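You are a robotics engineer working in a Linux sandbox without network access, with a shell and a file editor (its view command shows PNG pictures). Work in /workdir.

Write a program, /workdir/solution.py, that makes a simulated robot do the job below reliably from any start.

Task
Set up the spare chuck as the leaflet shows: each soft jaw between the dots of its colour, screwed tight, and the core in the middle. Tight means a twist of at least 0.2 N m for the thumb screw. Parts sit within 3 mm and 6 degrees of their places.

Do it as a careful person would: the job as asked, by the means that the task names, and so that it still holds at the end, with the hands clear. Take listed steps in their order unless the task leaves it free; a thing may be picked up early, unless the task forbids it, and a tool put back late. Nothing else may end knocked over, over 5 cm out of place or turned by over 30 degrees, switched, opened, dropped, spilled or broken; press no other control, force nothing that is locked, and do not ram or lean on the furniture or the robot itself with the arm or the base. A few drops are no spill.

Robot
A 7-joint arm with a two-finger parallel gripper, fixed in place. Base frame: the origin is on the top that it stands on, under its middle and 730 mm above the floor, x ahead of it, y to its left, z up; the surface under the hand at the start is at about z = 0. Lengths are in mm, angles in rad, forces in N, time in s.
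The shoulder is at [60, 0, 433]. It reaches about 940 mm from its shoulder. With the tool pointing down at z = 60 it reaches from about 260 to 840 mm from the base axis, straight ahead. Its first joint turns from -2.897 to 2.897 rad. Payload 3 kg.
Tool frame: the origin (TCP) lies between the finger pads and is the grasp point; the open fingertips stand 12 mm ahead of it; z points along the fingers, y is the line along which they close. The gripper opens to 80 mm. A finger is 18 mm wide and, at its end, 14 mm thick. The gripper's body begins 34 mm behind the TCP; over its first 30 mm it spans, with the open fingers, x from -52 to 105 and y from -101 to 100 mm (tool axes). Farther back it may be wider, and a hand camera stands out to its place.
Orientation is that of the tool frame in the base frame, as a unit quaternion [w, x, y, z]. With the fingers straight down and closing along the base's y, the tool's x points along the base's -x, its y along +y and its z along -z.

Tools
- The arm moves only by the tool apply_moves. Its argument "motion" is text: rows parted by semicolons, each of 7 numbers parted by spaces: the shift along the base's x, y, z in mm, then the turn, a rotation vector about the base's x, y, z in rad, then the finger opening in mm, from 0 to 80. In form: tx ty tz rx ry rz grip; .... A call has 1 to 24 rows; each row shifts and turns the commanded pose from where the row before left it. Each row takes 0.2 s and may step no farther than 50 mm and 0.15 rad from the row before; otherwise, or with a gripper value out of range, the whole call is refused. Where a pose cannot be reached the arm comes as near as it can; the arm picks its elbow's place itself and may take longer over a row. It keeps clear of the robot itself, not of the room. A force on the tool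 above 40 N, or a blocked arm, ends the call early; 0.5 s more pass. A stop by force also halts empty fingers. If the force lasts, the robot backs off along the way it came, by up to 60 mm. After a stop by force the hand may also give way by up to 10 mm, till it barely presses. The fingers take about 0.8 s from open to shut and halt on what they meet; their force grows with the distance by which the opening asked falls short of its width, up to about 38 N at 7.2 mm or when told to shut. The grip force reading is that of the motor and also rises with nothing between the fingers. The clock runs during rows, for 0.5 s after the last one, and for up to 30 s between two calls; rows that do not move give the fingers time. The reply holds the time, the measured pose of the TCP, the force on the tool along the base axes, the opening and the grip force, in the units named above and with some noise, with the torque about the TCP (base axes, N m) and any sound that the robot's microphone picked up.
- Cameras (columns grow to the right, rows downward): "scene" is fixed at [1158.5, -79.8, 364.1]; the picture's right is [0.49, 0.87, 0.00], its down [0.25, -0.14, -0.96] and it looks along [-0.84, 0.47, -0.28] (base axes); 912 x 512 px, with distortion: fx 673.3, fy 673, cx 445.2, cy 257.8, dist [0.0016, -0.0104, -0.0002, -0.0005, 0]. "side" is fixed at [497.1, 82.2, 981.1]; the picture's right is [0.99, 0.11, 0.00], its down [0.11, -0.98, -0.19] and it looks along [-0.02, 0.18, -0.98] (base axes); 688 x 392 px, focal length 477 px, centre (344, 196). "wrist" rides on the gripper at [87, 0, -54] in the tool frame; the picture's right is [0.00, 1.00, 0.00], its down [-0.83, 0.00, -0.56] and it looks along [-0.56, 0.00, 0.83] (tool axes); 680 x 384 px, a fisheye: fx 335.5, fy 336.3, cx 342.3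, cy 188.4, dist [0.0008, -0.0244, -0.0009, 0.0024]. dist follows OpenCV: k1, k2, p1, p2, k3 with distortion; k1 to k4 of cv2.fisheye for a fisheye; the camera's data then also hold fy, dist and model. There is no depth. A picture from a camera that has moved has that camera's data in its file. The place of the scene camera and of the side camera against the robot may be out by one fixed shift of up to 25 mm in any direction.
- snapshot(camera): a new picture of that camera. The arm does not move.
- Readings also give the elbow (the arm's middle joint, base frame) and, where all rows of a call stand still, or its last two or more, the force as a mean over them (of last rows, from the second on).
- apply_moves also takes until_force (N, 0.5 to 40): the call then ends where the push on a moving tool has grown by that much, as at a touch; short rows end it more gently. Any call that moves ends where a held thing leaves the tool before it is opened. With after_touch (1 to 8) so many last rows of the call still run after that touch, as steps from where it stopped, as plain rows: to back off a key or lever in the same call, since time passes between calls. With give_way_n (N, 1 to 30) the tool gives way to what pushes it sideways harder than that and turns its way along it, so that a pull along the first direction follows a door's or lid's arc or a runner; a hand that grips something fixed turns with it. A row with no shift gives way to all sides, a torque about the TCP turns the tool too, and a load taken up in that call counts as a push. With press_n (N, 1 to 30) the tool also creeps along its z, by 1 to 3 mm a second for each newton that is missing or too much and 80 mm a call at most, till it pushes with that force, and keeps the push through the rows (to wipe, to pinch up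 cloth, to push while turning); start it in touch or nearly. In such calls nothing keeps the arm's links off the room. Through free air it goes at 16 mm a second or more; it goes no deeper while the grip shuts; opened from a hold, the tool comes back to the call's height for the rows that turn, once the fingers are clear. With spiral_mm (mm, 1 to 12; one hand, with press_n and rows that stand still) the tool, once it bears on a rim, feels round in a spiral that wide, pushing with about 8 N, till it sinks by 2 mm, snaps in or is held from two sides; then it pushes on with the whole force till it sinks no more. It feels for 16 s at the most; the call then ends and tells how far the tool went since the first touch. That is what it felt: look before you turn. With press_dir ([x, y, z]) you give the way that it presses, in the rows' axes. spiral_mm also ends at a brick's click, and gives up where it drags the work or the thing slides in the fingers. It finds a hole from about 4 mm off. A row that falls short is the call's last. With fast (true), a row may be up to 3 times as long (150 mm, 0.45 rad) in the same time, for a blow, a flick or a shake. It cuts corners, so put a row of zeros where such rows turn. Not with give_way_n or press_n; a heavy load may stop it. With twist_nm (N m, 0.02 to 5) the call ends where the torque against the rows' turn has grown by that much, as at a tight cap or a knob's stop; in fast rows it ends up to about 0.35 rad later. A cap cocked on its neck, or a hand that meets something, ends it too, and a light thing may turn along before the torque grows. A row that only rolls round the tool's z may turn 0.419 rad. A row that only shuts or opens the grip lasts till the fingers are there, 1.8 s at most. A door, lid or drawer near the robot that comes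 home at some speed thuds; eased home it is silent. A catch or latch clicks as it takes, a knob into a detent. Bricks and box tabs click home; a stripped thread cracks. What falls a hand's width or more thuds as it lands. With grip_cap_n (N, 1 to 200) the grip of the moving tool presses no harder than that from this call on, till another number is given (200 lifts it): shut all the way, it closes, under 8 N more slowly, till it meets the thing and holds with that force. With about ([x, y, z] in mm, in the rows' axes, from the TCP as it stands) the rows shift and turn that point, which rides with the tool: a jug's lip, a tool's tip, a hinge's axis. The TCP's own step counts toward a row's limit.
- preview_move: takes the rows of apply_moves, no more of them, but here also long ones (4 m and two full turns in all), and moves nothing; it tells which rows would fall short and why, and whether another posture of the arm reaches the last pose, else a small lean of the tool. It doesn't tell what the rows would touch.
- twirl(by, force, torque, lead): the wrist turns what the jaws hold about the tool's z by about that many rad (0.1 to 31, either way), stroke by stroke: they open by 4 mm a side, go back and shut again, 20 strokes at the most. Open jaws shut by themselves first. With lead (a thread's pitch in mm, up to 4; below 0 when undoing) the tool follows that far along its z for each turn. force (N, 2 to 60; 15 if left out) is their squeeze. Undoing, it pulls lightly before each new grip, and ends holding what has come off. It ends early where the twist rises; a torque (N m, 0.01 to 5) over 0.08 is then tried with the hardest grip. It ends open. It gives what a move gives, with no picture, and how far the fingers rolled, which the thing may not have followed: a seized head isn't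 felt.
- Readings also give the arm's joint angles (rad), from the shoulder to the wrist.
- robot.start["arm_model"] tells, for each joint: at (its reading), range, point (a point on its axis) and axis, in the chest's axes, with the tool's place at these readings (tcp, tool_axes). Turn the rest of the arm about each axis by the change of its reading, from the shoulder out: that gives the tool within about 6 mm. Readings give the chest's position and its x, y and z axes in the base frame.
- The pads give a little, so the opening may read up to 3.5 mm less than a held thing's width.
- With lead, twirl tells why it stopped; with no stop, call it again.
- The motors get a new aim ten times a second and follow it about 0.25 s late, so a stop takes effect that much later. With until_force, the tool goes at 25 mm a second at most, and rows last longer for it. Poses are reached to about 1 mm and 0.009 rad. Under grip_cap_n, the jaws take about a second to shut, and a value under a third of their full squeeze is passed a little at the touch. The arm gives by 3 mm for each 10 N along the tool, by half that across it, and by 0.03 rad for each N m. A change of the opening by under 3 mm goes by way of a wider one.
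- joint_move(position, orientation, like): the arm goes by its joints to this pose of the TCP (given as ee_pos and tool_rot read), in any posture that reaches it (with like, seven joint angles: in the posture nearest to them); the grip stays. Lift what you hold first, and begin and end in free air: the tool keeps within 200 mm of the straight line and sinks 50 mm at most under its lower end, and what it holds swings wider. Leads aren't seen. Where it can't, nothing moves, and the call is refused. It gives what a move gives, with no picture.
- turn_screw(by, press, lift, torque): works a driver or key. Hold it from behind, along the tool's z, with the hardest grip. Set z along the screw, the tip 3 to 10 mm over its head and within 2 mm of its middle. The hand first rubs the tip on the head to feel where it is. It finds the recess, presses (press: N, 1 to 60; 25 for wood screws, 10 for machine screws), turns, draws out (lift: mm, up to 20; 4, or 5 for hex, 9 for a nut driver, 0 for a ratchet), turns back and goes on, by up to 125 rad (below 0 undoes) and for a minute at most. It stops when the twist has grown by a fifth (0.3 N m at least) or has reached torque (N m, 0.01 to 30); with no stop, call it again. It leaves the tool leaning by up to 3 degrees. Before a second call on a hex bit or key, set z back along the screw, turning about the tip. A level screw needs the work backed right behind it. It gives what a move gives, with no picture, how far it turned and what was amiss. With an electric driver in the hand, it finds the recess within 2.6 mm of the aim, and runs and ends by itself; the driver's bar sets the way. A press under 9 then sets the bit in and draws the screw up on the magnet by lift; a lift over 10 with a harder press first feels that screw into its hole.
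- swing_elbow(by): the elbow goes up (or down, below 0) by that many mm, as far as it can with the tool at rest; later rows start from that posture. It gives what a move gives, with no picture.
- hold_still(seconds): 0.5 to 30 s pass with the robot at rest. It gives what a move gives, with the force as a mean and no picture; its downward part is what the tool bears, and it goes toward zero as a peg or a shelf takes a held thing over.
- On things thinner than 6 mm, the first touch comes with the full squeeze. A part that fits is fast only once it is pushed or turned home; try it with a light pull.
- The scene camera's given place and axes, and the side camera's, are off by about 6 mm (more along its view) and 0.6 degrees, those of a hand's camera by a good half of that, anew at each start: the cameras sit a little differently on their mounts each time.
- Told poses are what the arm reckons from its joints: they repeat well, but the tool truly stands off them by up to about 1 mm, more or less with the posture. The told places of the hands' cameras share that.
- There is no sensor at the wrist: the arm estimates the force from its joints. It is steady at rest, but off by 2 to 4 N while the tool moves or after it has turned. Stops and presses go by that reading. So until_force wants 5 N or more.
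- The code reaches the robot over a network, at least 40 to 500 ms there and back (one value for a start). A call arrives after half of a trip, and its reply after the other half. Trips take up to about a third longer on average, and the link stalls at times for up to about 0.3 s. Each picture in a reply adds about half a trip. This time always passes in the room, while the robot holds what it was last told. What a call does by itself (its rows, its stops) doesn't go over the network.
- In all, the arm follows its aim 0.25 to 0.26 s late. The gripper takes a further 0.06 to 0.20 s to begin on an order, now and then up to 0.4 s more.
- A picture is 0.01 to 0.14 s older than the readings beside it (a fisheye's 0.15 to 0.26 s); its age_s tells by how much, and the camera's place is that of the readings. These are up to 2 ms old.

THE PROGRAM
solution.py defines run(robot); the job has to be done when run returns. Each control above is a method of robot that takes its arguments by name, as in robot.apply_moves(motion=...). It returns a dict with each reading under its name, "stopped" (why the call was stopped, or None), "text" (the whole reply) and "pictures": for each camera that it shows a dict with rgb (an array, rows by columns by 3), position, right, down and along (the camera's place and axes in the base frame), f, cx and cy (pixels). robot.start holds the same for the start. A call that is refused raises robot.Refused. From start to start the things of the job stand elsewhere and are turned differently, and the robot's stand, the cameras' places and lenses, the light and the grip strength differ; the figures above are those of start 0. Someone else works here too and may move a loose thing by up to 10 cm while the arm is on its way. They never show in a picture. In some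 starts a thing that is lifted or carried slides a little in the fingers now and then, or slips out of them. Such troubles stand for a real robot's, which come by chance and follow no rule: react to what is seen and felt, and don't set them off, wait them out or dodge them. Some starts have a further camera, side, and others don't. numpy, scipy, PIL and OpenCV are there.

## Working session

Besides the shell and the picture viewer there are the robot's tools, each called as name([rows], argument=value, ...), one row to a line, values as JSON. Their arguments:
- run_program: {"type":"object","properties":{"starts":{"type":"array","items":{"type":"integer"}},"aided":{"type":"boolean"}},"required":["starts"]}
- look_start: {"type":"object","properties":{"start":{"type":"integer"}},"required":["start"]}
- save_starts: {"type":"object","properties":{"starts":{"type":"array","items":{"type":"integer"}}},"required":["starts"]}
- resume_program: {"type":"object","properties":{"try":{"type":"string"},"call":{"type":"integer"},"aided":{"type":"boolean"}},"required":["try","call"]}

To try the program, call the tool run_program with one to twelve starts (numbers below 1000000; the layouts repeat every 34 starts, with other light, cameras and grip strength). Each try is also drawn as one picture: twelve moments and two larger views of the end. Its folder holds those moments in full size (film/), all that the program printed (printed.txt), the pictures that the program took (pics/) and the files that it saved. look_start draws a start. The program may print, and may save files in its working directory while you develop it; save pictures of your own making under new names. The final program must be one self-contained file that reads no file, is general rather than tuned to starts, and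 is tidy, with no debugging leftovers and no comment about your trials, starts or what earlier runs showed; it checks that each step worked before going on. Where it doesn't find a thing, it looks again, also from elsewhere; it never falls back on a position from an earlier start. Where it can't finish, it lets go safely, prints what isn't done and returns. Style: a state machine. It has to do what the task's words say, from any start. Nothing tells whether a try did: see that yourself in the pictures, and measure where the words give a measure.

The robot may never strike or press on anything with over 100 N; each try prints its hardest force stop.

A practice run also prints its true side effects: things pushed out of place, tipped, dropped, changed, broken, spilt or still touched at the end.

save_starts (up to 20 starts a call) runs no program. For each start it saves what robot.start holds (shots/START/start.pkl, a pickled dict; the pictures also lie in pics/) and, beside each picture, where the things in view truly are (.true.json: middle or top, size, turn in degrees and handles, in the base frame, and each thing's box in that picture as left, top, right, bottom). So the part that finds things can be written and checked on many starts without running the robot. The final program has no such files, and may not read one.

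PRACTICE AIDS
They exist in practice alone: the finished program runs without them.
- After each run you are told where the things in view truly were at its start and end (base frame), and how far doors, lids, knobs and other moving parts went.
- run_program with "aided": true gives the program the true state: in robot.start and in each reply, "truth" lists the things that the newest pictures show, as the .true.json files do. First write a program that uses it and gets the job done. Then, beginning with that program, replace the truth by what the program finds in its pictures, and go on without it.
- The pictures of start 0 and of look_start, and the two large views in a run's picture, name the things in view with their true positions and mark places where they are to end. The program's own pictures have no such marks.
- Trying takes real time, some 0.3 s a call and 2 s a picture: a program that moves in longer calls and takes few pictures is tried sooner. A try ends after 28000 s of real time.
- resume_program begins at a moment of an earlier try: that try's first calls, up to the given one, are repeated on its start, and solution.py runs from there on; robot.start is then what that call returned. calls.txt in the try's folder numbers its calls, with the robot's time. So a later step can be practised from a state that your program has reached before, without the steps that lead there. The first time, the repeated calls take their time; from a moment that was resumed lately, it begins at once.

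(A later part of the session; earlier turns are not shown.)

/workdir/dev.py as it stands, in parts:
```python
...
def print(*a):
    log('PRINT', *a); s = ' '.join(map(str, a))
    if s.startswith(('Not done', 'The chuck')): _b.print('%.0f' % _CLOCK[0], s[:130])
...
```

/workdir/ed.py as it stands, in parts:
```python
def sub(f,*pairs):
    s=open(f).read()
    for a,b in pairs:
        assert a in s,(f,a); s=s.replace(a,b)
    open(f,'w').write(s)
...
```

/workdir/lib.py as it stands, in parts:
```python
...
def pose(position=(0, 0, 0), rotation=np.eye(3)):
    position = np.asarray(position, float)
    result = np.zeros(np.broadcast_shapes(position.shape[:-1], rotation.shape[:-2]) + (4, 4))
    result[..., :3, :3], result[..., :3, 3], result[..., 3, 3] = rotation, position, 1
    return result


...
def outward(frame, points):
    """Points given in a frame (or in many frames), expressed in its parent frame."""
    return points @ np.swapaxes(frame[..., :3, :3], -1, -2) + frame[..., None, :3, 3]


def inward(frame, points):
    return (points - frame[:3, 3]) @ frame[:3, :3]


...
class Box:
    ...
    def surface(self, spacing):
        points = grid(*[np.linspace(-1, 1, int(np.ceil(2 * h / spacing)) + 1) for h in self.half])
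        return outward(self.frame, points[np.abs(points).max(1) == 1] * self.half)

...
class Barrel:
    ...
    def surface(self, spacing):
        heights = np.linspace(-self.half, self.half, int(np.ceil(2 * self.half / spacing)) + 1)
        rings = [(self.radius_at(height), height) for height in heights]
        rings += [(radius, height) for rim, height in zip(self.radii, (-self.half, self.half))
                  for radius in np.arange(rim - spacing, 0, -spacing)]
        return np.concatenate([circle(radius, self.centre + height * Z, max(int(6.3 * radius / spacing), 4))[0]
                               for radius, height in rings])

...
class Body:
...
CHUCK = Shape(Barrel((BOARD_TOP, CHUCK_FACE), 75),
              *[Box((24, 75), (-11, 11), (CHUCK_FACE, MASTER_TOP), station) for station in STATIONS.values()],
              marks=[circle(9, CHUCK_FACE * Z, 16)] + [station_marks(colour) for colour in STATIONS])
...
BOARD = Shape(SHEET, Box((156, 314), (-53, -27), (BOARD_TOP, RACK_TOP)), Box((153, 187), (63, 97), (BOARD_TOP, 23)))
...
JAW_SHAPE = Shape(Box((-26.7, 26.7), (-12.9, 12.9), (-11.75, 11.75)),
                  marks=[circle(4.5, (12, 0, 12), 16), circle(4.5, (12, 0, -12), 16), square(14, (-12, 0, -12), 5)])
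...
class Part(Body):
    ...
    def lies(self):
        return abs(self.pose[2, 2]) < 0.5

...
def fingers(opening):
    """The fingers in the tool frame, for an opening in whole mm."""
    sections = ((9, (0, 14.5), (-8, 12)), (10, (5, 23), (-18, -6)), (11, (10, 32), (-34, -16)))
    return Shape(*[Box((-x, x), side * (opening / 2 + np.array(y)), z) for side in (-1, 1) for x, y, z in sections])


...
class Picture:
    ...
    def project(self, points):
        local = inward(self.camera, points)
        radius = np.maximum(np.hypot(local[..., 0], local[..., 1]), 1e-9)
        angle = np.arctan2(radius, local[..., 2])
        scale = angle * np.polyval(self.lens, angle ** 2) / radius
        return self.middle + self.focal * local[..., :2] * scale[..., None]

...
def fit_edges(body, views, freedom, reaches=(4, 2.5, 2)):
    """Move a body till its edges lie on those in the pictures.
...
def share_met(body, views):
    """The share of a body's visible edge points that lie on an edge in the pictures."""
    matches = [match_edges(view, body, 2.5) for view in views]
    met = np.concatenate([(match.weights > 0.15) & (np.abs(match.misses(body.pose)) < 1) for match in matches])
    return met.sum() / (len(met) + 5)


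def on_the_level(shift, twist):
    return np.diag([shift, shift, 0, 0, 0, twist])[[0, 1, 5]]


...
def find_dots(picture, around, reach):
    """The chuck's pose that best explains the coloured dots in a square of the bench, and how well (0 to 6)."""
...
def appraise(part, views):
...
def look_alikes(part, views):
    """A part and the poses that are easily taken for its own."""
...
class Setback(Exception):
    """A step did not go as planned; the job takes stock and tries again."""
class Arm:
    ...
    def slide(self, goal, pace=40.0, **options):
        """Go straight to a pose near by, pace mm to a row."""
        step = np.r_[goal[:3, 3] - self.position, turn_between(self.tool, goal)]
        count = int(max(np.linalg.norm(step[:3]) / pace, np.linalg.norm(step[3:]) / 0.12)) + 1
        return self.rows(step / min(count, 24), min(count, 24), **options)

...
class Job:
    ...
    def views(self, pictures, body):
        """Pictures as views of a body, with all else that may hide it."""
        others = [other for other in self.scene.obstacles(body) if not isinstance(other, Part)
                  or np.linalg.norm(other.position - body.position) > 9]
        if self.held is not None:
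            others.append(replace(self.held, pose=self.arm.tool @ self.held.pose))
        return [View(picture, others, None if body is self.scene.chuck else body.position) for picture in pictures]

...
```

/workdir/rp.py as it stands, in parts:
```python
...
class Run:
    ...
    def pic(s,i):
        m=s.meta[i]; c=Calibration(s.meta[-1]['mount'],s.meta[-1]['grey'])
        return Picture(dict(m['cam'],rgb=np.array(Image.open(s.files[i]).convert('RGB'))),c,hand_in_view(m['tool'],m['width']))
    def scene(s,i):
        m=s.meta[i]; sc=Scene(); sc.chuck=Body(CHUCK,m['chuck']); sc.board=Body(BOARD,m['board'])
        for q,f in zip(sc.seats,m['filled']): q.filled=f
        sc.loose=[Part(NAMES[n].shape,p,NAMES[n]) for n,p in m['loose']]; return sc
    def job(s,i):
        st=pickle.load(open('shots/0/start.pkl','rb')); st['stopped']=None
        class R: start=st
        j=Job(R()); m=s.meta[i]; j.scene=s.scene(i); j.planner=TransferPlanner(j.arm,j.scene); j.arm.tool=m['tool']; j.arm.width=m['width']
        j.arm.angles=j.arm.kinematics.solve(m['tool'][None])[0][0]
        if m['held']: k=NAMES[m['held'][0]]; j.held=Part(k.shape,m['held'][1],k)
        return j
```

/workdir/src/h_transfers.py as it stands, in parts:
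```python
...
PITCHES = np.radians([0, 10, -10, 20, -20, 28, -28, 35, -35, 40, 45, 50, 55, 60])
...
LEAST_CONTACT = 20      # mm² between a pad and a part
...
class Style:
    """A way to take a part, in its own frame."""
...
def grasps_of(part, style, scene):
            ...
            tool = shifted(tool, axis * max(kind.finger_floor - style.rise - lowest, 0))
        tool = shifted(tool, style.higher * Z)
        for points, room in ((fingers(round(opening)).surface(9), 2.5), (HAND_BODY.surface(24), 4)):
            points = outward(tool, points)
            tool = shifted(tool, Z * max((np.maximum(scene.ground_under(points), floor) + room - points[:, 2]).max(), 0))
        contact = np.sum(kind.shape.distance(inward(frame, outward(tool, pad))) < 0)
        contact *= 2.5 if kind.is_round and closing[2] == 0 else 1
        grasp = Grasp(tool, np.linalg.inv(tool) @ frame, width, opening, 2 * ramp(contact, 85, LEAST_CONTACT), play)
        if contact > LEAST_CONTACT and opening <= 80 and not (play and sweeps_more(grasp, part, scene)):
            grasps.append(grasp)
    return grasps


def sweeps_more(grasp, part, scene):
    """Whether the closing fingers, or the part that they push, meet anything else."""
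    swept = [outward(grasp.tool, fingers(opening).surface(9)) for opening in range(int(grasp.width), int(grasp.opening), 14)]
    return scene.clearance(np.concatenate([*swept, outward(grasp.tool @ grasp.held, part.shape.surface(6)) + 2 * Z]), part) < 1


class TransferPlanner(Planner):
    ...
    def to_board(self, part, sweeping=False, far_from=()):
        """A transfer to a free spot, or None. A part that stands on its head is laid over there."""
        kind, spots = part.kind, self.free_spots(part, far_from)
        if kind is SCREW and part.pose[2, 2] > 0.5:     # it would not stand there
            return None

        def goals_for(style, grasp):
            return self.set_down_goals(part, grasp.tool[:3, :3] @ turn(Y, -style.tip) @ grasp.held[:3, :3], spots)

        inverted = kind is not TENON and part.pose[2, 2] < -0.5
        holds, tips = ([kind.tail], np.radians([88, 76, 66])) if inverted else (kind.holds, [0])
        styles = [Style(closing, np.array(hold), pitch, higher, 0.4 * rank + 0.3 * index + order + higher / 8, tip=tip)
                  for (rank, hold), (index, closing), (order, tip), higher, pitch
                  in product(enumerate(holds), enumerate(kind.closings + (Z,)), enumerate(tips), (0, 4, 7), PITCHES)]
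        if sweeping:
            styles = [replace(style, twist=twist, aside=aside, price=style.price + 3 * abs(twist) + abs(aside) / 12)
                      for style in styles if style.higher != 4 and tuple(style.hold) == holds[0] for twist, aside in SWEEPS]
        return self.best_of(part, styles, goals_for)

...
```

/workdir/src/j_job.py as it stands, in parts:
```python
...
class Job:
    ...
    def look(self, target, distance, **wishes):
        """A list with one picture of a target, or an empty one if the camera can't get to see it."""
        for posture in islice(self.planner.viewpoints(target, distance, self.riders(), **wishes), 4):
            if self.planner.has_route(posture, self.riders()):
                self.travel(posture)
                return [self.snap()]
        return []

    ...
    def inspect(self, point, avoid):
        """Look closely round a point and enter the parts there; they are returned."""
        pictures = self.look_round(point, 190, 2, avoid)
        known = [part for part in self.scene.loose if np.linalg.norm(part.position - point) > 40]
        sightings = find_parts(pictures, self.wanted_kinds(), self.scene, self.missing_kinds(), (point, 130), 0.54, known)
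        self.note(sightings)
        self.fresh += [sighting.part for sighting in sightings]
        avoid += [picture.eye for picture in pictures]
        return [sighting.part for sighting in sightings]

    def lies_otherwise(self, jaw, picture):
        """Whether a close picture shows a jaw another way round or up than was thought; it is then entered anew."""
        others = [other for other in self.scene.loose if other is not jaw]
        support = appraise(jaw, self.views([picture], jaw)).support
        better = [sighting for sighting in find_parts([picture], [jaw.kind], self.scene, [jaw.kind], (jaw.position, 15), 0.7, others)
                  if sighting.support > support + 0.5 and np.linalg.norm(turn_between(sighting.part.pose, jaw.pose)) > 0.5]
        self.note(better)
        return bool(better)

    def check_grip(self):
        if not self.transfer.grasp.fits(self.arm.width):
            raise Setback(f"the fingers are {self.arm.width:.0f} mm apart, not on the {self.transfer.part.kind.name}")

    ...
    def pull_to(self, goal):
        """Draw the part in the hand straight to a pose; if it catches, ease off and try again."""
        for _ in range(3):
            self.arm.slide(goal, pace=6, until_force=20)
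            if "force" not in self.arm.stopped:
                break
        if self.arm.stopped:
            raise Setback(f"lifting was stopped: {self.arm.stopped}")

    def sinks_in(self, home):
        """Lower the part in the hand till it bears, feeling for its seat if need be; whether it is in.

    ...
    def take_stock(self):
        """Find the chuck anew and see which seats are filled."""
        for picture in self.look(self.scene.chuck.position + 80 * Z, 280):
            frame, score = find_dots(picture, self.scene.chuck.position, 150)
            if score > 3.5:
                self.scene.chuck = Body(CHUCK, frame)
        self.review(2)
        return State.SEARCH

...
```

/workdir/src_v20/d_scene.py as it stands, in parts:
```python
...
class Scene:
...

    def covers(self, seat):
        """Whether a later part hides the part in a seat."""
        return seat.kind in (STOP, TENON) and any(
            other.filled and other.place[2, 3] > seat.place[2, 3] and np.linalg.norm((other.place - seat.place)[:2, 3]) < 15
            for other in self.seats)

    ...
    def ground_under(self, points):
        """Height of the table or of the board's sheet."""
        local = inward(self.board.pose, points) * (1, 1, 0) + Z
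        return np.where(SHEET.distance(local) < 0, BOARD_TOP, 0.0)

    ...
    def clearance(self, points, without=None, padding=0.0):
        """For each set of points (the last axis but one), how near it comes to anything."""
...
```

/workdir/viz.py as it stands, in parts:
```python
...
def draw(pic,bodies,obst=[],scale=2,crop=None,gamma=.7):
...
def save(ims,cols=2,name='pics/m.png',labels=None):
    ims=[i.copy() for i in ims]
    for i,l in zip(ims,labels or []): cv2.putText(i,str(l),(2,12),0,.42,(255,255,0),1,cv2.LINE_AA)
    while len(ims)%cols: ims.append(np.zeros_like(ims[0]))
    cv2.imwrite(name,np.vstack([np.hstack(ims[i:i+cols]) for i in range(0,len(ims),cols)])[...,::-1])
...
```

```bash
cd /workdir; cat src/f_parts.py; awk '$1>=270 && $1<=452' runs/023_start47/log.txt | grep "snap\|STATE\|note" | tr '\n' ';' | sed 's/  */ /g' | cut -c1-1500
```

```text
# ---------------------------------------------------------------------------------------------
# Finding the parts
# ---------------------------------------------------------------------------------------------

SPOT_SIZES = {"copper": 16, "red": 13, "blue": 13, "yellow": 11, "black": 10, "steel": 6}    # large parts first
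WORK_AREA = Box((-560, 560), (-340, 330), (-50, 200))     # in the board's frame
WHITE_PAPER = Shape(Box((-62, 62), (-131, -104), (0, 50)), Box((-222, 222), (198, 330), (0, 50)))
FARTHEST_SIGHT = 450
BENCH_FLOORS, CHUCK_FLOORS = (0, BOARD_TOP), (CHUCK_FACE, MASTER_TOP, JAW_TOP)


@dataclass
class Sighting:
    part: Part
    quality: float      # how well the pictures agree with the part's edges and colour, up to 1
    support: float      # the same summed along the edges; it decides between rivals


def merits(part, view, shifts=np.zeros((1, 3))):
    """For each shift of a part and each of its edge points, how well the picture agrees."""
    picture, outline = view.picture, view.outline(part)
    if not len(outline.points):
        return np.zeros((len(shifts), 0))
    eye = inward(part.pose, picture.eye)
    side = unit(np.cross(outline.tangents, outline.points - eye)) * max(2.2 * picture.scale_at(part.position), 1.5)
    probes = outline.points + np.stack([side, -side])
    inside = part.shape.hides(eye, eye + 2 * (probes - eye))
    moves = picture.project(part.position + shifts) - picture.project(part.position)
    tint = sample(picture.colours[part.kind.colour], picture.project(outward(part.pose, probes)) + moves[:, None, None])
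    edge = picture.edginess(outline.pixels + moves[:, None], outline.normals)
    within, rim = tint.max(1) * (0.25 + 0.75 * edge), (edge + (tint * np.where(inside, 1, -1)).sum(1)) / 2
    return np.where(inside.all(0), within, rim)


def top_sides(tenon, view):
    """How clearly a picture shows each side of a tenon block's upper face that is in view."""
    corners = outward(tenon.pose, grid(*[(-1, 1)] * 3) * tenon.shape.solids[0].half)
    corners = corners[np.argsort(corners[:, 2])[4:]]
    corners = corners[np.argsort(np.arctan2(*(corners - tenon.position)[:, :2].T))]
    sides = [line(corners[index - 1], corners[index], 6) for index in range(4)]
    return [view.picture.edginess(*view.picture.trace(*side)).mean() for side in sides if view.shows(side[0]).all()]


def appraise(part, views):
    points = [merits(part, view)[0] for view in views]
    lengths = [4 * view.picture.scale_at(part.position) for view in views]
    support = np.mean([(merit - 0.4).sum() * length for merit, length in zip(points, lengths)])
    points = np.concatenate(points)
    quality = points.sum() / (len(points) + 3)
    if part.kind is TENON:      # its colour tells little, so its upper face must be outlined all round
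        faintest = [min(sides) for sides in (top_sides(part, view) for view in views) if len(sides) > 1]
        quality = (quality + np.mean(faintest or 0)) / 2
    return Sighting(part, quality, support)


def spots(picture, colour, scene):
    """Points on the lines of sight to part-sized spots of a colour."""
    def around(image, radius):
        ring = np.round(circle(radius / 2, (0, 0, 0), 8)[0][:, :2]).astype(int)
        return [np.roll(image, step, (0, 1)) for step in ring]

    size, steps = SPOT_SIZES[colour], np.arange(-380, 380, 2.0)
    plane = (grid(steps, steps, [30]) + picture.eye * (1, 1, 0)).reshape(len(steps), len(steps), 3)
    pixels = picture.project(plane)
    likely = cv2.GaussianBlur(sample(picture.colours[colour], pixels) * picture.frames(plane), (0, 0), size / 4)
    if colour == "black":
        likely -= np.mean(around(likely, 22), 0)
    if colour == "steel":       # grey with edges, or with other colours, all round it
        grey = cv2.GaussianBlur(sample(picture.colours["grey"], pixels), (0, 0), size / 4)
        edges = np.sqrt(sample(picture.tensor[..., 0] + picture.tensor[..., 2], pixels))
        walls = np.max([around(edges, radius) for radius in range(4, 17)], 0).min(0)
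        walled = cv2.GaussianBlur(np.tanh(np.maximum(walls - edges, 0) / 0.03), (0, 0), 1.2)
        likely = np.maximum(likely * walled, likely - np.max(around(grey, 18), 0))
    points = plane[(likely > 0.3) & (likely == cv2.dilate(likely, np.ones((size + 1, size + 1))))]
    keep = WORK_AREA.distance(inward(scene.board.pose, points)) < 0
    keep &= np.linalg.norm(points - picture.eye, axis=1) < FARTHEST_SIGHT
    return points[keep & View(picture, [scene.stand, scene.leaflet]).shows(points)]


def resting_parts(kind, eye, spot, floors, scene):
    """For each way of resting and each floor, the part at all its yaws on the line of sight to a spot."""
    for rest in kind.rests:
        lowest = (kind.shape.surface(4) @ rest[2]).min()
        middle = rest @ kind.showy
        upright = abs(rest[2, 2]) > 0.99
        if kind is SCREW and rest[2, 2] > 0.99:     # it hangs in its rack by the collar
            lowest -= 1
        count = 1 if upright and kind.is_round else 24 if kind.is_round else 6 if upright and kind is TENON else 12
        turns = turn(Z, np.arange(count) * np.pi / 12)
        for floor in floors:
            seen = eye + (spot - eye) * (floor - lowest + middle[2] - eye[2]) / (spot[2] - eye[2])
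            if scene.bears(seen, floor, 14):
                yield floor, seen, [Part(kind.shape, pose(seen - yaw @ middle, yaw @ rest), kind) for yaw in turns]


def has_colour(view, point, colour):
    """The most that a picture shows of a colour round a point."""
    return sample(view.picture.colours[colour], view.picture.project(circle(3, point, 6)[0])).max()


def is_credible(part, floor, scene, views):
    """Whether a part rests on its floor, clear of the chuck, and nearly all of it is in some picture."""
    skin = part.skin(8)
    return (scene.bears(part.position, floor, 5) and scene.chuck.distance(skin).min() > -4
            and any(View(view.picture).shows(skin).mean() > 0.75 for view in views))


def recognise(kinds, spot, picture, pictures, lost, scene, known):
    """Sightings that explain a spot in one picture and agree with the others."""
    obstacles = [scene.stand, scene.board, scene.chuck] + known
    colour, first = kinds[0].colour, View(picture, obstacles, spot)
    views = [first] + [View(other, obstacles, spot) for other in pictures if other is not picture
                       and other.frames(spot) and np.linalg.norm(spot - other.eye) < FARTHEST_SIGHT]
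    offsets = np.arange(-6, 7) * max(1.5 * picture.scale_at(spot), SPOT_SIZES[colour] / 7)
    shifts, rough, sightings = grid(offsets, offsets, [0]), [], []

    def best_shifted(part):
        scores = (merits(part, first, shifts) - 0.25).sum(1)
        return scores.max(), replace(part, pose=shifted(part.pose, shifts[scores.argmax()]))

    for kind in kinds:
        floors = BENCH_FLOORS + CHUCK_FLOORS * (kind in lost)
        for floor, seen, parts in resting_parts(kind, picture.eye, spot, floors, scene):
            if first.shows(seen) and np.mean([has_colour(view, seen, colour) for view in views if view.shows(seen)]) > 0.45:
                rough.append((*max(map(best_shifted, parts), key=lambda entry: entry[0]), floor))
    rough.sort(key=lambda entry: -entry[0])
    for score, part, floor in rough[:5]:
        if score > max(0.5 * rough[0][0], 2):
            part = best_shifted(fit_edges(part, views, on_the_level(4, 0.15), (5, 3)))[1]
            part = fit_edges(part, views, on_the_level(4, 0.15), (5, 3, 2))
            if is_credible(part, floor, scene, views):
                sightings += [appraise(twin, views) for twin in look_alikes(part, views)]
    for sighting in sightings if colour == "steel" else []:     # print and chance corners can pass for a tenon block
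        witnesses = sum(len(top_sides(sighting.part, view)) == 4 for view in views)
        sighting.quality -= 0.3 * (witnesses < min(2, len(pictures)))
        sighting.quality -= 0.15 * (WHITE_PAPER.distance(inward(scene.board.pose, sighting.part.position)) < 0)
    return sightings


def look_alikes(part, views):
    """A part and the poses that are easily taken for its own."""
    def turned(axis, angle):
        return replace(part, pose=part.pose @ pose(rotation=turn(axis, angle)))

    if part.shape is JAW_SHAPE:                                             # its holes may be elsewhere
        return [part] + [turned(axis, np.pi) for axis in (X, Y, Z)]
    if part.kind is TENON and part.lies and part.position[2] > MASTER_TOP:  # an end may have dipped into a pocket
        return [part] + [fit_edges(turned(X, dip), views, on_the_level(3, 0.1), (6, 3, 2)) for dip in (-0.42, 0.42)]
    return [part]


def find_parts(pictures, kinds, scene, lost=(), near=None, least=0.5, known=()):
    """Sightings of loose parts of these kinds but for those known, anywhere or within near = (point, radius).

    Parts of the kinds that are lost may lie on the chuck as well as on the bench.
    """
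    found, taken = [], list(known) + [scene.fitted(seat) for seat in scene.seats if seat.filled]
    for colour in SPOT_SIZES:
        wanted, rivals = [kind for kind in kinds if kind.colour == colour], []
        clues = [(spot, picture) for picture in pictures if wanted for spot in spots(picture, colour, scene)]
        for spot, picture in sorted(clues, key=lambda clue: np.linalg.norm(clue[0] - clue[1].eye)):
            if near and np.linalg.norm(np.cross(near[0] - picture.eye, unit(spot - picture.eye))) > near[1]:
                continue
            sure = taken + [rival.part for rival in rivals if rival.quality > 0.62]
            if not any(part.kind.colour == colour and part.hides(picture.eye, 2 * spot - picture.eye) for part in sure):
                rivals += recognise(wanted, spot, picture, pictures, lost, scene, taken)
        for rival in sorted(rivals, key=lambda rival: -rival.support):
            if near and np.linalg.norm(rival.part.position - near[0]) > near[1] + 20:
                continue
            inside = outward(rival.part.pose, np.array(rival.part.kind.holds))
            if rival.quality > least and all(body.distance(inside).min() > 4 and rival.part.distance(body.position) > 2
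                                             for body in [scene.chuck, scene.board] + taken):
                found.append(rival)
                taken.append(rival.part)
    return found


def find_in_hand(part, picture, tool):
    """A held part as a picture shows it. It may have slid or pivoted between the pads, if that fits clearly better."""
    views, (ahead, across, _, tcp) = [View(picture, of_hand=True)], tool[:3].T
    ways = np.r_[np.c_[[ahead, across, Z], np.zeros((3, 3))],
                 [np.r_[np.cross(axis, part.position - tcp), axis] for axis in (across, np.cross(across, Z))]]
    sight, foot = unit(part.position - picture.eye), np.array([[0, 0, part.shape.surface(6)[:, 2].min()]])

    def doubt(rival):
        """Of a move that the picture shows badly, as it runs along the line of sight."""
        if part.kind is TENON:
            return 0.02 * abs((rival.position - part.position) @ sight)
        move = (outward(rival.pose, foot) - outward(part.pose, foot))[0]
        return 0.02 * max(abs(move @ sight) - 1.5 * np.linalg.norm(np.cross(move, sight)), 0)

    def sharpness(rival, bonus=0):
        outline = views[0].outline(rival)
        return (picture.edginess(outline.pixels, outline.normals, 0.06).sum() + bonus) / (len(outline.points) + 3)

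    unmoved = fit_edges(part, views, np.diag([0.35, 0.3, 0.7, 0.008, 0.002]) @ ways, (6, 3.5, 2))
    rivals = [(sharpness(unmoved, 5) + 0.02, unmoved)]
    for slide, pivot in grid(np.arange(-3, 13, 3), np.arange(-4, 5) * 0.11):
        start = replace(part, pose=pose(tcp - slide * Z, turn(across, pivot)) @ pose(-tcp) @ part.pose)
        rival = fit_edges(start, views, np.diag([0.6, 0.3, 2, 0.1, 0.02 * part.kind.is_round]) @ ways, (7, 4, 3, 2))
        change = np.linalg.norm(np.r_[rival.position - part.position, 30 * turn_between(part.pose, rival.pose)])
        rivals.append((sharpness(rival) - 0.004 * change - doubt(rival), rival))
    return max(rivals, key=lambda rival: rival[0])[1]


272 snap 36;272 STATE search;276 snap 37;279 snap 38;284 snap 39;284 note red s [352. 369. 21.] up0.0 q0.93;284 STATE choose;284 STATE approach;294 snap 40;294 STATE pick;304 STATE insert;311 snap 41;322 STATE check_seat;324 snap 42;324 STATE choose;324 STATE approach;331 snap 43;331 STATE pick;340 STATE insert;345 snap 44;354 STATE check_seat;360 snap 45;360 STATE choose;360 STATE approach;373 snap 46;373 STATE pick;383 STATE set_down;391 snap 47;401 snap 48;406 snap 49;406 note red s [296. 362. 21.] up0.0 q0.96;406 STATE take_stock;410 snap 50;413 snap 51;418 snap 52;418 STATE search;418 STATE choose;418 STATE approach;432 snap 53;432 STATE pick;442 STATE set_down;451 snap 54;
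```

```bash
cd /workdir; cat > t38.py <<'E'
from rp import *
r=Run('023_start47'); ims=[]
for i in (38,39,40,46,48,49,53,54):
    m=r.meta[i]; p=r.pic(i); j=r.job(i)
    t=[q for q in m['truth'] if 'red' in q['name']]
    ref=r.scene(40 if i<47 else 53); part=[q for q in ref.loose if q.kind.name.startswith('red')][0]
    if i==54: part=replace(j.held,pose=m['tool']@j.held.pose)
    v=j.views([p],part)
    s=[appraise(tw,v) for tw in look_alikes(part,v)]
    print(i,m['tag'],[(q['centre'],q['yaw'],q['tilt']) for q in t],'z-axis',part.pose[:3,2].round(2),'eye',(inward(part.pose,p.eye)).round(),[(round(a.quality,2),round(a.support,1)) for a in s])
    ims.append(draw(p,[],3,crop=(p.project(part.position),55)))
save(ims,4)
E
export OMP_NUM_THREADS=1 OPENBLAS_NUM_THREADS=1; timeout 200 python3 t38.py
```

```text
38 search [([352.0, 368.0, 21.0], 108.0, 90)] z-axis [0.95 0.3  0.  ] eye [ 75. 175. -16.] [(np.float64(0.96), np.float64(175.2)), (np.float64(0.96), np.float64(175.2)), (np.float64(0.96), np.float64(175.2)), (np.float64(0.96), np.float64(175.2))]
39 search [([352.0, 368.0, 21.0], 108.0, 90)] z-axis [0.95 0.3  0.  ] eye [-72. 157. -81.] [(np.float64(0.9), np.float64(195.6)), (np.float64(0.9), np.float64(174.2)), (np.float64(0.89), np.float64(170.8)), (np.float64(0.84), np.float64(175.4))]
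40 approach [([352.0, 368.0, 21.0], 108.0, 90)] z-axis [0.95 0.3  0.  ] eye [ 100.  108. -139.] [(np.float64(0.0), np.float64(0.0)), (np.float64(0.0), np.float64(0.0)), (np.float64(0.0), np.float64(0.0)), (np.float64(0.0), np.float64(0.0))]
46 approach [([352.0, 368.0, 21.0], 108.0, 90)] z-axis [0.95 0.3  0.  ] eye [  2. 127. -86.] [(np.float64(0.93), np.float64(175.5)), (np.float64(0.95), np.float64(159.8)), (np.float64(0.93), np.float64(154.0)), (np.float64(0.87), np.float64(153.5))]
48 set_down [([296.0, 361.0, 21.0], -87.0, 90)] z-axis [1.   0.04 0.  ] eye [ -15. -176.   74.] [(np.float64(0.97), np.float64(150.9)), (np.float64(0.97), np.float64(150.9)), (np.float64(0.97), np.float64(150.9)), (np.float64(0.97), np.float64(150.9))]
49 set_down [([296.0, 361.0, 21.0], -87.0, 90)] z-axis [1.   0.04 0.  ] eye [ 104. -157.  -33.] [(np.float64(0.94), np.float64(168.5)), (np.float64(0.94), np.float64(168.5)), (np.float64(0.94), np.float64(168.5)), (np.float64(0.94), np.float64(168.5))]
53 approach [([296.0, 361.0, 21.0], -87.0, 90)] z-axis [1.   0.04 0.  ] eye [  -1. -156.   14.] [(np.float64(0.96), np.float64(144.9)), (np.float64(0.96), np.float64(144.9)), (np.float64(0.96), np.float64(144.9)), (np.float64(0.96), np.float64(144.9))]
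54 set_down [([146.0, 410.0, 83.0], 165.0, 163)] z-axis [-0.08 -0.28  0.96] eye [  -1. -102.  -31.] [(np.float64(0.72), np.float64(79.3)), (np.float64(0.72), np.float64(79.3)), (np.float64(0.72), np.float64(79.3)), (np.float64(0.72), np.float64(79.3))]
```

View /workdir/pics/m.png

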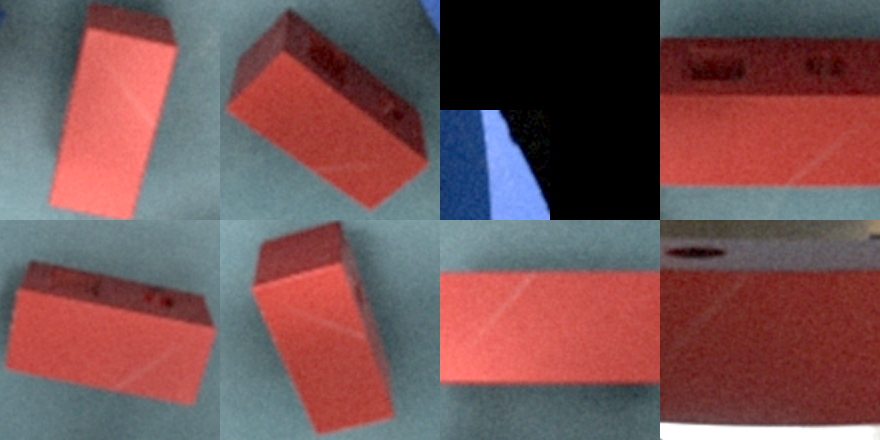

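```bash
cd /workdir; awk '$1>=470' runs/023_start47/log.txt | grep "plan\|PRINT\|TRUE\|note\|in hand" | cut -c1-170 | head -42; grep -n "def viewpoints" -A32 src/g_motion.py
```

```text
470   note red s [146. 416.  20.] up-1.0 q0.96
483   plan red soft jaw [145.98 415.75  19.75] up -1.00 pitch 50 place 26 None rise 0.0 open 36 $4.1 cpu 46.1
539     TRUE in hand red soft jaw [-15.74   0.48  16.91] tilt 104
539 PRINT the red soft jaw has slid in the fingers
546   in hand [-6.55 -0.    5.34] -> [-6.89  0.01  6.36] turn [ -0.   -19.54  -0.  ]
560   note red s [325. 353.  20.] up-1.0 q0.93
571   plan red soft jaw [324.9  353.16  19.75] up -1.00 pitch 55 place 33 None rise 0.0 open 36 $4.6 cpu 46.0
615 PRINT set_down: no clear route
620     TRUE in hand red soft jaw [-10.36  -0.22   8.05] tilt 180
620   in hand [-11.22   0.     8.12] -> [-11.88  -0.16   8.44] turn [ 0.   -0.06  0.  ]
635   note red s [296. 362.  20.] up-1.0 q0.92
667   note red s [296. 361.  20.] up-1.0 q0.96
667   note thumb [705. 250.  33.] up1.0 q0.83; thumb [640. 250.  33.] up1.0 q0.81; thumb [851. 227.  32.] up-1.0 q0.64
667   note core [741. 371.  34.] up1.0 q0.76
667   plan red soft jaw [296.12 361.36  19.75] up -1.00 pitch 45 place 31 None rise 0.0 open 36 $4.7 cpu 47.1
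720 PRINT set_down: a move was stopped: the held thing left the tool; the commanded pose is now the measured one
746   note red s [162. 414.  20.] up-1.0 q0.92
746   plan red soft jaw [161.81 413.77  19.75] up -1.00 pitch 50 place 26 None rise 0.0 open 36 $4.3 cpu 49.7
802     TRUE in hand red soft jaw [-5.75 -0.25  5.47] tilt 104
802   in hand [-6.58  0.    5.61] -> [-6.71  0.15  5.61] turn [-0.   -0.02  0.  ]
822   note red s [300. 356.  35.] up-0.0 q0.85
835   plan red soft jaw [299.87 356.05  34.7 ] up -0.00 pitch 40 place 50 red soft jaw rise 0 open 36 $4.7 cpu 9.1
871     TRUE in hand red soft jaw [-24.15   1.23  31.55] tilt 171
871 PRINT the red soft jaw has slid in the fingers
873   in hand [ 5.38 -0.    2.66] -> [8.51 0.25 8.17] turn [  0.   -22.51   0.  ]
896 PRINT insert: the red soft jaw does not go in
899     TRUE in hand red soft jaw [-27.73   1.15  27.95] tilt 178
899 PRINT the red soft jaw has slid in the fingers
901   in hand [8.51 0.25 8.17] -> [9.06 0.3  3.09] turn [-0.   15.77 -0.  ]
937 PRINT check_seat: the red soft jaw is not seen in its place
1230 PRINT search: no depth stop is to be found
1234 PRINT Not done: depth stop, red soft jaw, thumb screw at red, thumb screw at yellow, thumb screw at blue, core
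128:    def viewpoints(self, target, distance, points, slant=0.0, heading=None, avoid=(), without=None):
129-        """Postures from which the camera faces a target, the best first.
130-
131-        Slant is the view's angle from straight down. Places near the eyes to avoid come last.
132-        """
133-        headings, slants = grid(np.arange(24) * np.pi / 12, np.radians([0, 12, 23, 34, 45, 56])).T
134-        rotations = tool_rotation(headings, CAMERA_SLANT - slants)
135-        eyes = target - distance * rotations @ (-np.sin(CAMERA_SLANT), 0, np.cos(CAMERA_SLANT))
136-        tools = pose(eyes - rotations @ CAMERA_PLACE, rotations)
137-        angles, usable = self.kinematics.solve(tools)
138-        usable &= (self.kinematics.slack(angles) > 0.15) & self.scene.in_sight(target, eyes, without)
139-        cost = 0.3 * self.effort(self.arm.angles, angles) + 2 * np.abs(slants - slant)
140-        if heading is not None:
141-            cost += 1 - np.cos(headings - heading)
142-        for eye in avoid:
143-            cost += 4 * np.exp(-(np.linalg.norm(eyes - eye, axis=1) / (0.5 * distance)) ** 2)
144-        for index in np.flatnonzero(usable)[np.argsort(cost[usable])]:
145-            if self.clearance(tools[[index]], angles[[index]], points)[0] > 20:
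146-                yield angles[index]
147-
148-
```

```bash
cd /workdir; awk '$1>=846 && $1<=872' runs/023_start47/log.txt | cut -c1-130 | sed 's/  */ /g' | head -30; cat > t38.py <<'E'
from rp import *
r=Run('023_start47'); ims=[]
for i,m in enumerate(r.meta):
    if 530<m['time']<545 or 800<m['time']<900 and m['tag'] in ('approach','insert','set_down'):
        p=r.pic(i); j=r.job(i)
        t=[q for q in m['truth'] if 'red' in q['name']]
        print(i,m['tag'],round(m['time']),[(q['centre'],q['yaw'],q['tilt']) for q in t])
        b=[replace(j.held,pose=m['tool']@j.held.pose)] if j.held else [q for q in j.scene.loose if 'red' in q.kind.name]
        ims.append(cv2.resize(np.array(draw(p,b,1)),(510,288)) if 0 else draw(p,b,0.7))
save(ims,3)
E
export OMP_NUM_THREADS=1 OPENBLAS_NUM_THREADS=1; timeout 200 python3 t38.py
```

```text
846 apply_moves [474.7 293.4 196.9] F [ 1.9 -0.1 -2.5] Tz 0.18 w 36.8 
849 joint_move [325.9 312.4 125.2] F [ 3.4 -4.4 -5.7] Tz 0.46 w 36.8 [0.65 0.4 0.06 2.52 1.46 0.67 0.36] 
850 joint_move [325.9 312.1 86.6] F [ 2.1 -2.3 -3.5] Tz 0.53 w 36.8 [0.64 0.52 0.07 2.46 1.52 0.65 0.26] 
851 snap 93
851 STATE pick
853 apply_moves [313.7 333.3 56.9] F [ 1.5 -1.5 -5.6] Tz 0.44 w 36.8 
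855 apply_moves {'until_force': 8} [302.9 350.5 33.3] F [ 2.5 -0.5 1.2] Tz 0.27 w 36.8 
856 apply_moves [303.1 350.8 33.3] F [ 2.4 -0.5 1. ] Tz 0.25 w 25.8 
857 apply_moves {'until_force': 20} [302.8 350.8 36.4] F [-0.1 1. -1.2] Tz 0.01 w 25.8 
860 apply_moves {'until_force': 20} [321.1 323.2 75.4] F [-1.9 -1.2 -1.5] Tz -0.12 w 25.3 
860 STATE insert
861 joint_move [320.2 323.1 160. ] F [-1.3 -2.7 -1.6] Tz -0.17 w 24.8 [0.66 0.29 0.07 2.56 1.4 0.68 0.46] 
869 joint_move [470.9 337.7 160.2] F [-1.5 -0.4 1. ] Tz -0.31 w 24.8 [ 0.75 0.78 0.14 1.69 -0.6 1.48 -3.51] 
870 joint_move [470.5 338.2 129.8] F [-1.9 0.4 1.5] Tz -0.33 w 24.8 [ 0.78 0.84 0.1 1.67 -0.59 1.43 -3.5 ] 
871 snap 94
871 TRUE in hand red soft jaw [-24.15 1.23 31.55] tilt 171
871 chuck [469.95 291.31 0. ] moved [-0.26 0.56 0. ] -0.11 met 0.61
871 PRINT the red soft jaw has slid in the fingers
61 set_down 539 [([308.0, 358.0, 91.0], 163.0, 104)]Traceback (most recent call last):
  File "/workdir/t38.py", line 9, in <module>
    ims.append(cv2.resize(np.array(draw(p,b,1)),(510,288)) if 0 else draw(p,b,0.7))
                                                                     ~~~~^^^^^^^^^
  File "/workdir/viz.py", line 8, in draw
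    px=View(pic,[o for o in obst if o is not b]).outline(b).pixels
                            ^^^^
TypeError: 'float' object is not iterable
```

```bash
cd /workdir; cp -r src src_v21; cat ed.py; cat viz.py | head -20; cat > e1.py <<'E'
from ed import *
sub('src/h_transfers.py','''        if contact > LEAST_CONTACT and opening <= 80 and not (play and sweeps_more(grasp, part, scene)):
            grasps.append(grasp)
    return grasps


def sweeps_more(grasp, part, scene):
    """Whether the closing fingers, or the part that they push, meet anything else."""
    swept = [outward(grasp.tool, fingers(opening).surface(9)) for opening in range(int(grasp.width), int(grasp.opening), 14)]
    return scene.clearance(np.concatenate([*swept, outward(grasp.tool @ grasp.held, part.shape.surface(6)) + 2 * Z]), part) < 1
''','''        if contact > LEAST_CONTACT and opening <= 80:
            grasps.append(grasp)
    return [grasp for grasp in grasps if not closes_on_more(grasp, part, scene)]


def closes_on_more(grasp, part, scene):
    """Whether the closing fingers, or the part if they push it, meet anything else."""
    openings = range(int(grasp.width), int(grasp.opening), 14)
    swept = [outward(grasp.tool, fingers(opening).surface(9)) for opening in openings]
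    if grasp.play:
        swept.append(outward(grasp.tool @ grasp.held, part.shape.surface(6)) + 2 * Z)
    return scene.clearance(np.concatenate(swept), part) < 1.5
''')
sub('src/h_transfers.py','''        holds, tips = ([kind.tail], np.radians([88, 76, 66])) if inverted else (kind.holds, [0])
        styles = [Style(closing, np.array(hold), pitch, higher, 0.4 * rank + 0.3 * index + order + higher / 8, tip=tip)
                  for (rank, hold), (index, closing), (order, tip), higher, pitch
                  in product(enumerate(holds), enumerate(kind.closings + (Z,)), enumerate(tips), (0, 4, 7), PITCHES)]
''','''        holds, tips = ([kind.tail], np.radians([88, 76, 66])) if inverted else (kind.holds, [0])
        closings = zip(kind.closings[::-1], (0, 0, 3, 3)) if inverted else zip((*kind.closings, Z), 0.3 * np.arange(5))
        styles = [Style(closing, np.array(hold), pitch, higher, 0.4 * rank + price + order + higher / 8, tip=tip)
                  for (rank, hold), (closing, price), (order, tip), higher, pitch
                  in product(enumerate(holds), closings, enumerate(tips), (0, 4, 7), PITCHES)]
''')
sub('src/h_transfers.py','''"""A transfer to a free spot, or None. A part that stands on its head is laid over there."""''',
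'''"""A transfer to a free spot, or None. A part that stands on its head is laid on its side there."""''')
sub('src/d_scene.py','''    def covers(self, seat):''','''    def move_chuck(self, chuck):
        """If the chuck has gone far, the board and the parts on it have gone along."""
        self.chuck = chuck
        if np.linalg.norm(chuck.position - self.board.position) > 4:
            for part in self.loose:
                if self.ground_under(part.position):
                    part.pose = chuck.pose @ np.linalg.inv(self.board.pose) @ part.pose
            self.board = Body(BOARD, chuck.pose)

    def covers(self, seat):''')
sub('src/j_job.py','''            frame, score = find_dots(picture, self.scene.chuck.position, 150)
            if score > 3.5:
                self.scene.chuck = Body(CHUCK, frame)
''','''            views = self.views([picture], self.scene.chuck)
            guesses = self.scene.chuck, Body(CHUCK, find_dots(picture, self.scene.chuck.position, 150)[0])
            chucks = [fit_edges(guess, views, on_the_level(3, 0.03), (6, 3, 2)) for guess in guesses]
            self.scene.move_chuck(max(chucks, key=lambda chuck: share_met(chuck, views)))
''')
sub('src/j_job.py','''        avoid += [picture.eye for picture in pictures]
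        return [sighting.part for sighting in sightings]
''','''        avoid += [picture.eye for picture in pictures]
        for sighting in sightings:
            if sighting.part.shape is JAW_SHAPE and sighting.part.lies:
                self.tell_faces(sighting.part)
        return [sighting.part for sighting in sightings]

    def tell_faces(self, jaw):
        """Look at the two faces of a lying jaw that have holes in them, to see which way round it lies."""
        heading = np.arctan2(jaw.pose[1, 2], jaw.pose[0, 2])
        pictures = [picture for side in (0, np.pi)
                    for picture in self.look(jaw.position, 140, slant=0.8, heading=heading + side, without=jaw)]
        if pictures:
            views = self.views(pictures, jaw)
            jaw.pose = max(look_alikes(jaw, views), key=lambda twin: appraise(twin, views).support).pose
''')
sub('src/j_job.py','''        for _ in range(3):
            self.arm.slide(goal, pace=6, until_force=20)
            if "force" not in self.arm.stopped:
                break
        if self.arm.stopped:
            raise Setback(f"lifting was stopped: {self.arm.stopped}")
''','''        for _ in range(3):
            self.arm.slide(goal, pace=6, until_force=20)
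            if not self.arm.stopped:
                return
            if "force" not in self.arm.stopped:
                raise Setback(f"lifting was stopped: {self.arm.stopped}")
        self.held = None
        raise Setback(f"the {self.transfer.part.kind.name} does not come free")
''')
sub('src/j_job.py','''"""Draw the part in the hand straight to a pose; if it catches, ease off and try again."""''',
'''"""Draw the part in the hand straight to a pose. If it catches, ease off and try again, then give it up."""''')
E
python3 e1.py; ./build.sh dev.py; cat t21.py
```

```text
def sub(f,*pairs):
    s=open(f).read()
    for a,b in pairs:
        assert a in s,(f,a); s=s.replace(a,b)
    open(f,'w').write(s)
def between(f,start,end,new):
    s=open(f).read(); i=s.index(start); j=s.index(end,i) if end else len(s)
    open(f,'w').write(s[:i]+new+s[j:])
from lib import *
import pickle
np.set_printoptions(precision=2,suppress=True,linewidth=200)
def draw(pic,bodies,obst=[],scale=2,crop=None,gamma=.7):
    im=(255*np.clip(pic.rgb/max(np.percentile(pic.rgb,99),60),0,1)**gamma).astype(np.uint8)
    im=cv2.resize(im,None,fx=scale,fy=scale,interpolation=cv2.INTER_CUBIC)
    for b in bodies:
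        px=View(pic,[o for o in obst if o is not b]).outline(b).pixels
        for p in px: cv2.circle(im,tuple(int(v) for v in np.round(((p+.5)*scale-.5)*8)),8,(0,255,0),-1,cv2.LINE_AA,3)
    if crop is not None:
        c,h=crop; c=np.round((c+.5)*scale).astype(int); h=int(h*scale)
        im=cv2.copyMakeBorder(im,h,h,h,h,cv2.BORDER_CONSTANT); c=np.clip(c,0,[im.shape[1]-2*h,im.shape[0]-2*h]); im=im[c[1]:c[1]+2*h,c[0]:c[0]+2*h]
    return np.ascontiguousarray(im)
def save(ims,cols=2,name='pics/m.png',labels=None):
    ims=[i.copy() for i in ims]
    for i,l in zip(ims,labels or []): cv2.putText(i,str(l),(2,12),0,.42,(255,255,0),1,cv2.LINE_AA)
    while len(ims)%cols: ims.append(np.zeros_like(ims[0]))
    cv2.imwrite(name,np.vstack([np.hstack(ims[i:i+cols]) for i in range(0,len(ims),cols)])[...,::-1])
import glob
from PIL import Image
"""Monte Carlo: moved or fallen parts"""
from t9 import *
import t9
def chain(pl,p):
    out=[]; sc=pl.scene
    for k in range(6):
        t=next(pl.transfers([p]),None)
        if not t: return None,out
        if t.goal.seat: return t,out
        out.append(('NEIGH' if t.part is not p else 'TWIST' if t.grasp.play else 'UP' if t.part.lies and abs(t.goal.pose[2,2])>.8 else 'BOARD')); pl.shun(t); settle(t.part,t.goal.pose)
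    return None,out
L=[s for s in range(34) if s not in (2,7,17,20,32)]
def one(seed):
    rng=np.random.default_rng(seed); s=L[seed%len(L)]; arm,sc,pl=setup(s)
    c=[p for p in sc.loose if ONLY in p.kind.name]
    if not c: return None
    p=c[rng.integers(len(c))]; fall=rng.random()<FALL
    if p.kind is SCREW and p.pose[2,2]>.9: fall=True
    P0=p.pose.copy()
    for _ in range(200):
        if fall:
            c=P0[:3,3]+(sc.chuck.position-P0[:3,3])*rng.random()**2+np.r_[rng.normal(0,35,2),0]
            Rr=turn(Z,rng.random()*6.28)@p.kind.rests[1]
        else:
            a=rng.random()*6.28; c=P0[:3,3]+rng.uniform(40,100)*np.array([np.cos(a),np.sin(a),0]); Rr=P0[:3,:3]
        p.pose=pose(c,Rr); sk=p.skin(); g=sc.ground_under(sk)
        if g.min()!=g.max(): continue
        p.pose[2,3]+=g[0]-sk[:,2].min(); sk=p.skin(); sk=sk[sk[:,2]>g[0]+4]
        if min(b.distance(sk).min() for b in sc.obstacles(p))>(1 if fall else 3.5): break
    else: return None
    for step in sc.steps:
        if any(q.kind is p.kind for q in step): break
        for q in step:
            q.filled=True; sc.loose=[o for o in sc.loose if o.kind is not q.kind]
    for o in [o for o in sc.loose if o.kind is p.kind and o is not p]:
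        sc.loose.remove(o); ss=sc.open_seats(p.kind); ss[rng.integers(len(ss))].filled=True
    where=p.position.round(); loc=inward(sc.board.pose,p.position).round(); t0=time.time()
    t,o=chain(pl,p)
    return seed,s,p.kind.name,fall,where,loc,o,t is not None,round(time.time()-t0)
FALL=float(sys.argv[3]) if len(sys.argv)>3 else .3
ONLY=sys.argv[4] if len(sys.argv)>4 else ''
if __name__=='__main__':
    from collections import Counter
    res=[r for r in Pool(2).map(one,range(int(sys.argv[1]),int(sys.argv[2])),1) if r]
    print(len(res),Counter((r[3],' '.join(r[6]),r[7]) for r in res)); print('cpu max',max(r[8] for r in res))
    for r in res:
        if not r[7]: print(*r)Traceback (most recent call last):
  File "/workdir/e1.py", line 2, in <module>
    sub('src/h_transfers.py','''        if contact > LEAST_CONTACT and opening <= 80 and not (play and sweeps_more(grasp, part, scene)):
    ~~~^^^^^^^^^^^^^^^^^^^^^^^^^^^^^^^^^^^^^^^^^^^^^^^^^^^^^^^^^^^^^^^^^^^^^^^^^^^^^^^^^^^^^^^^^^^^^^^^^^^^^^^^^^^^^^^^^^^^^^^^^^^^^^^^^
                grasps.append(grasp)
                ^^^^^^^^^^^^^^^^^^^^
    ...<18 lines>...
        return scene.clearance(np.concatenate(swept), part) < 1.5
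        ^^^^^^^^^^^^^^^^^^^^^^^^^^^^^^^^^^^^^^^^^^^^^^^^^^^^^^^^^
    ''')
    ^^^^
  File "/workdir/ed.py", line 3, in sub
    for a,b in pairs:
        ^^^
ValueError: too many values to unpack (expected 2)
```

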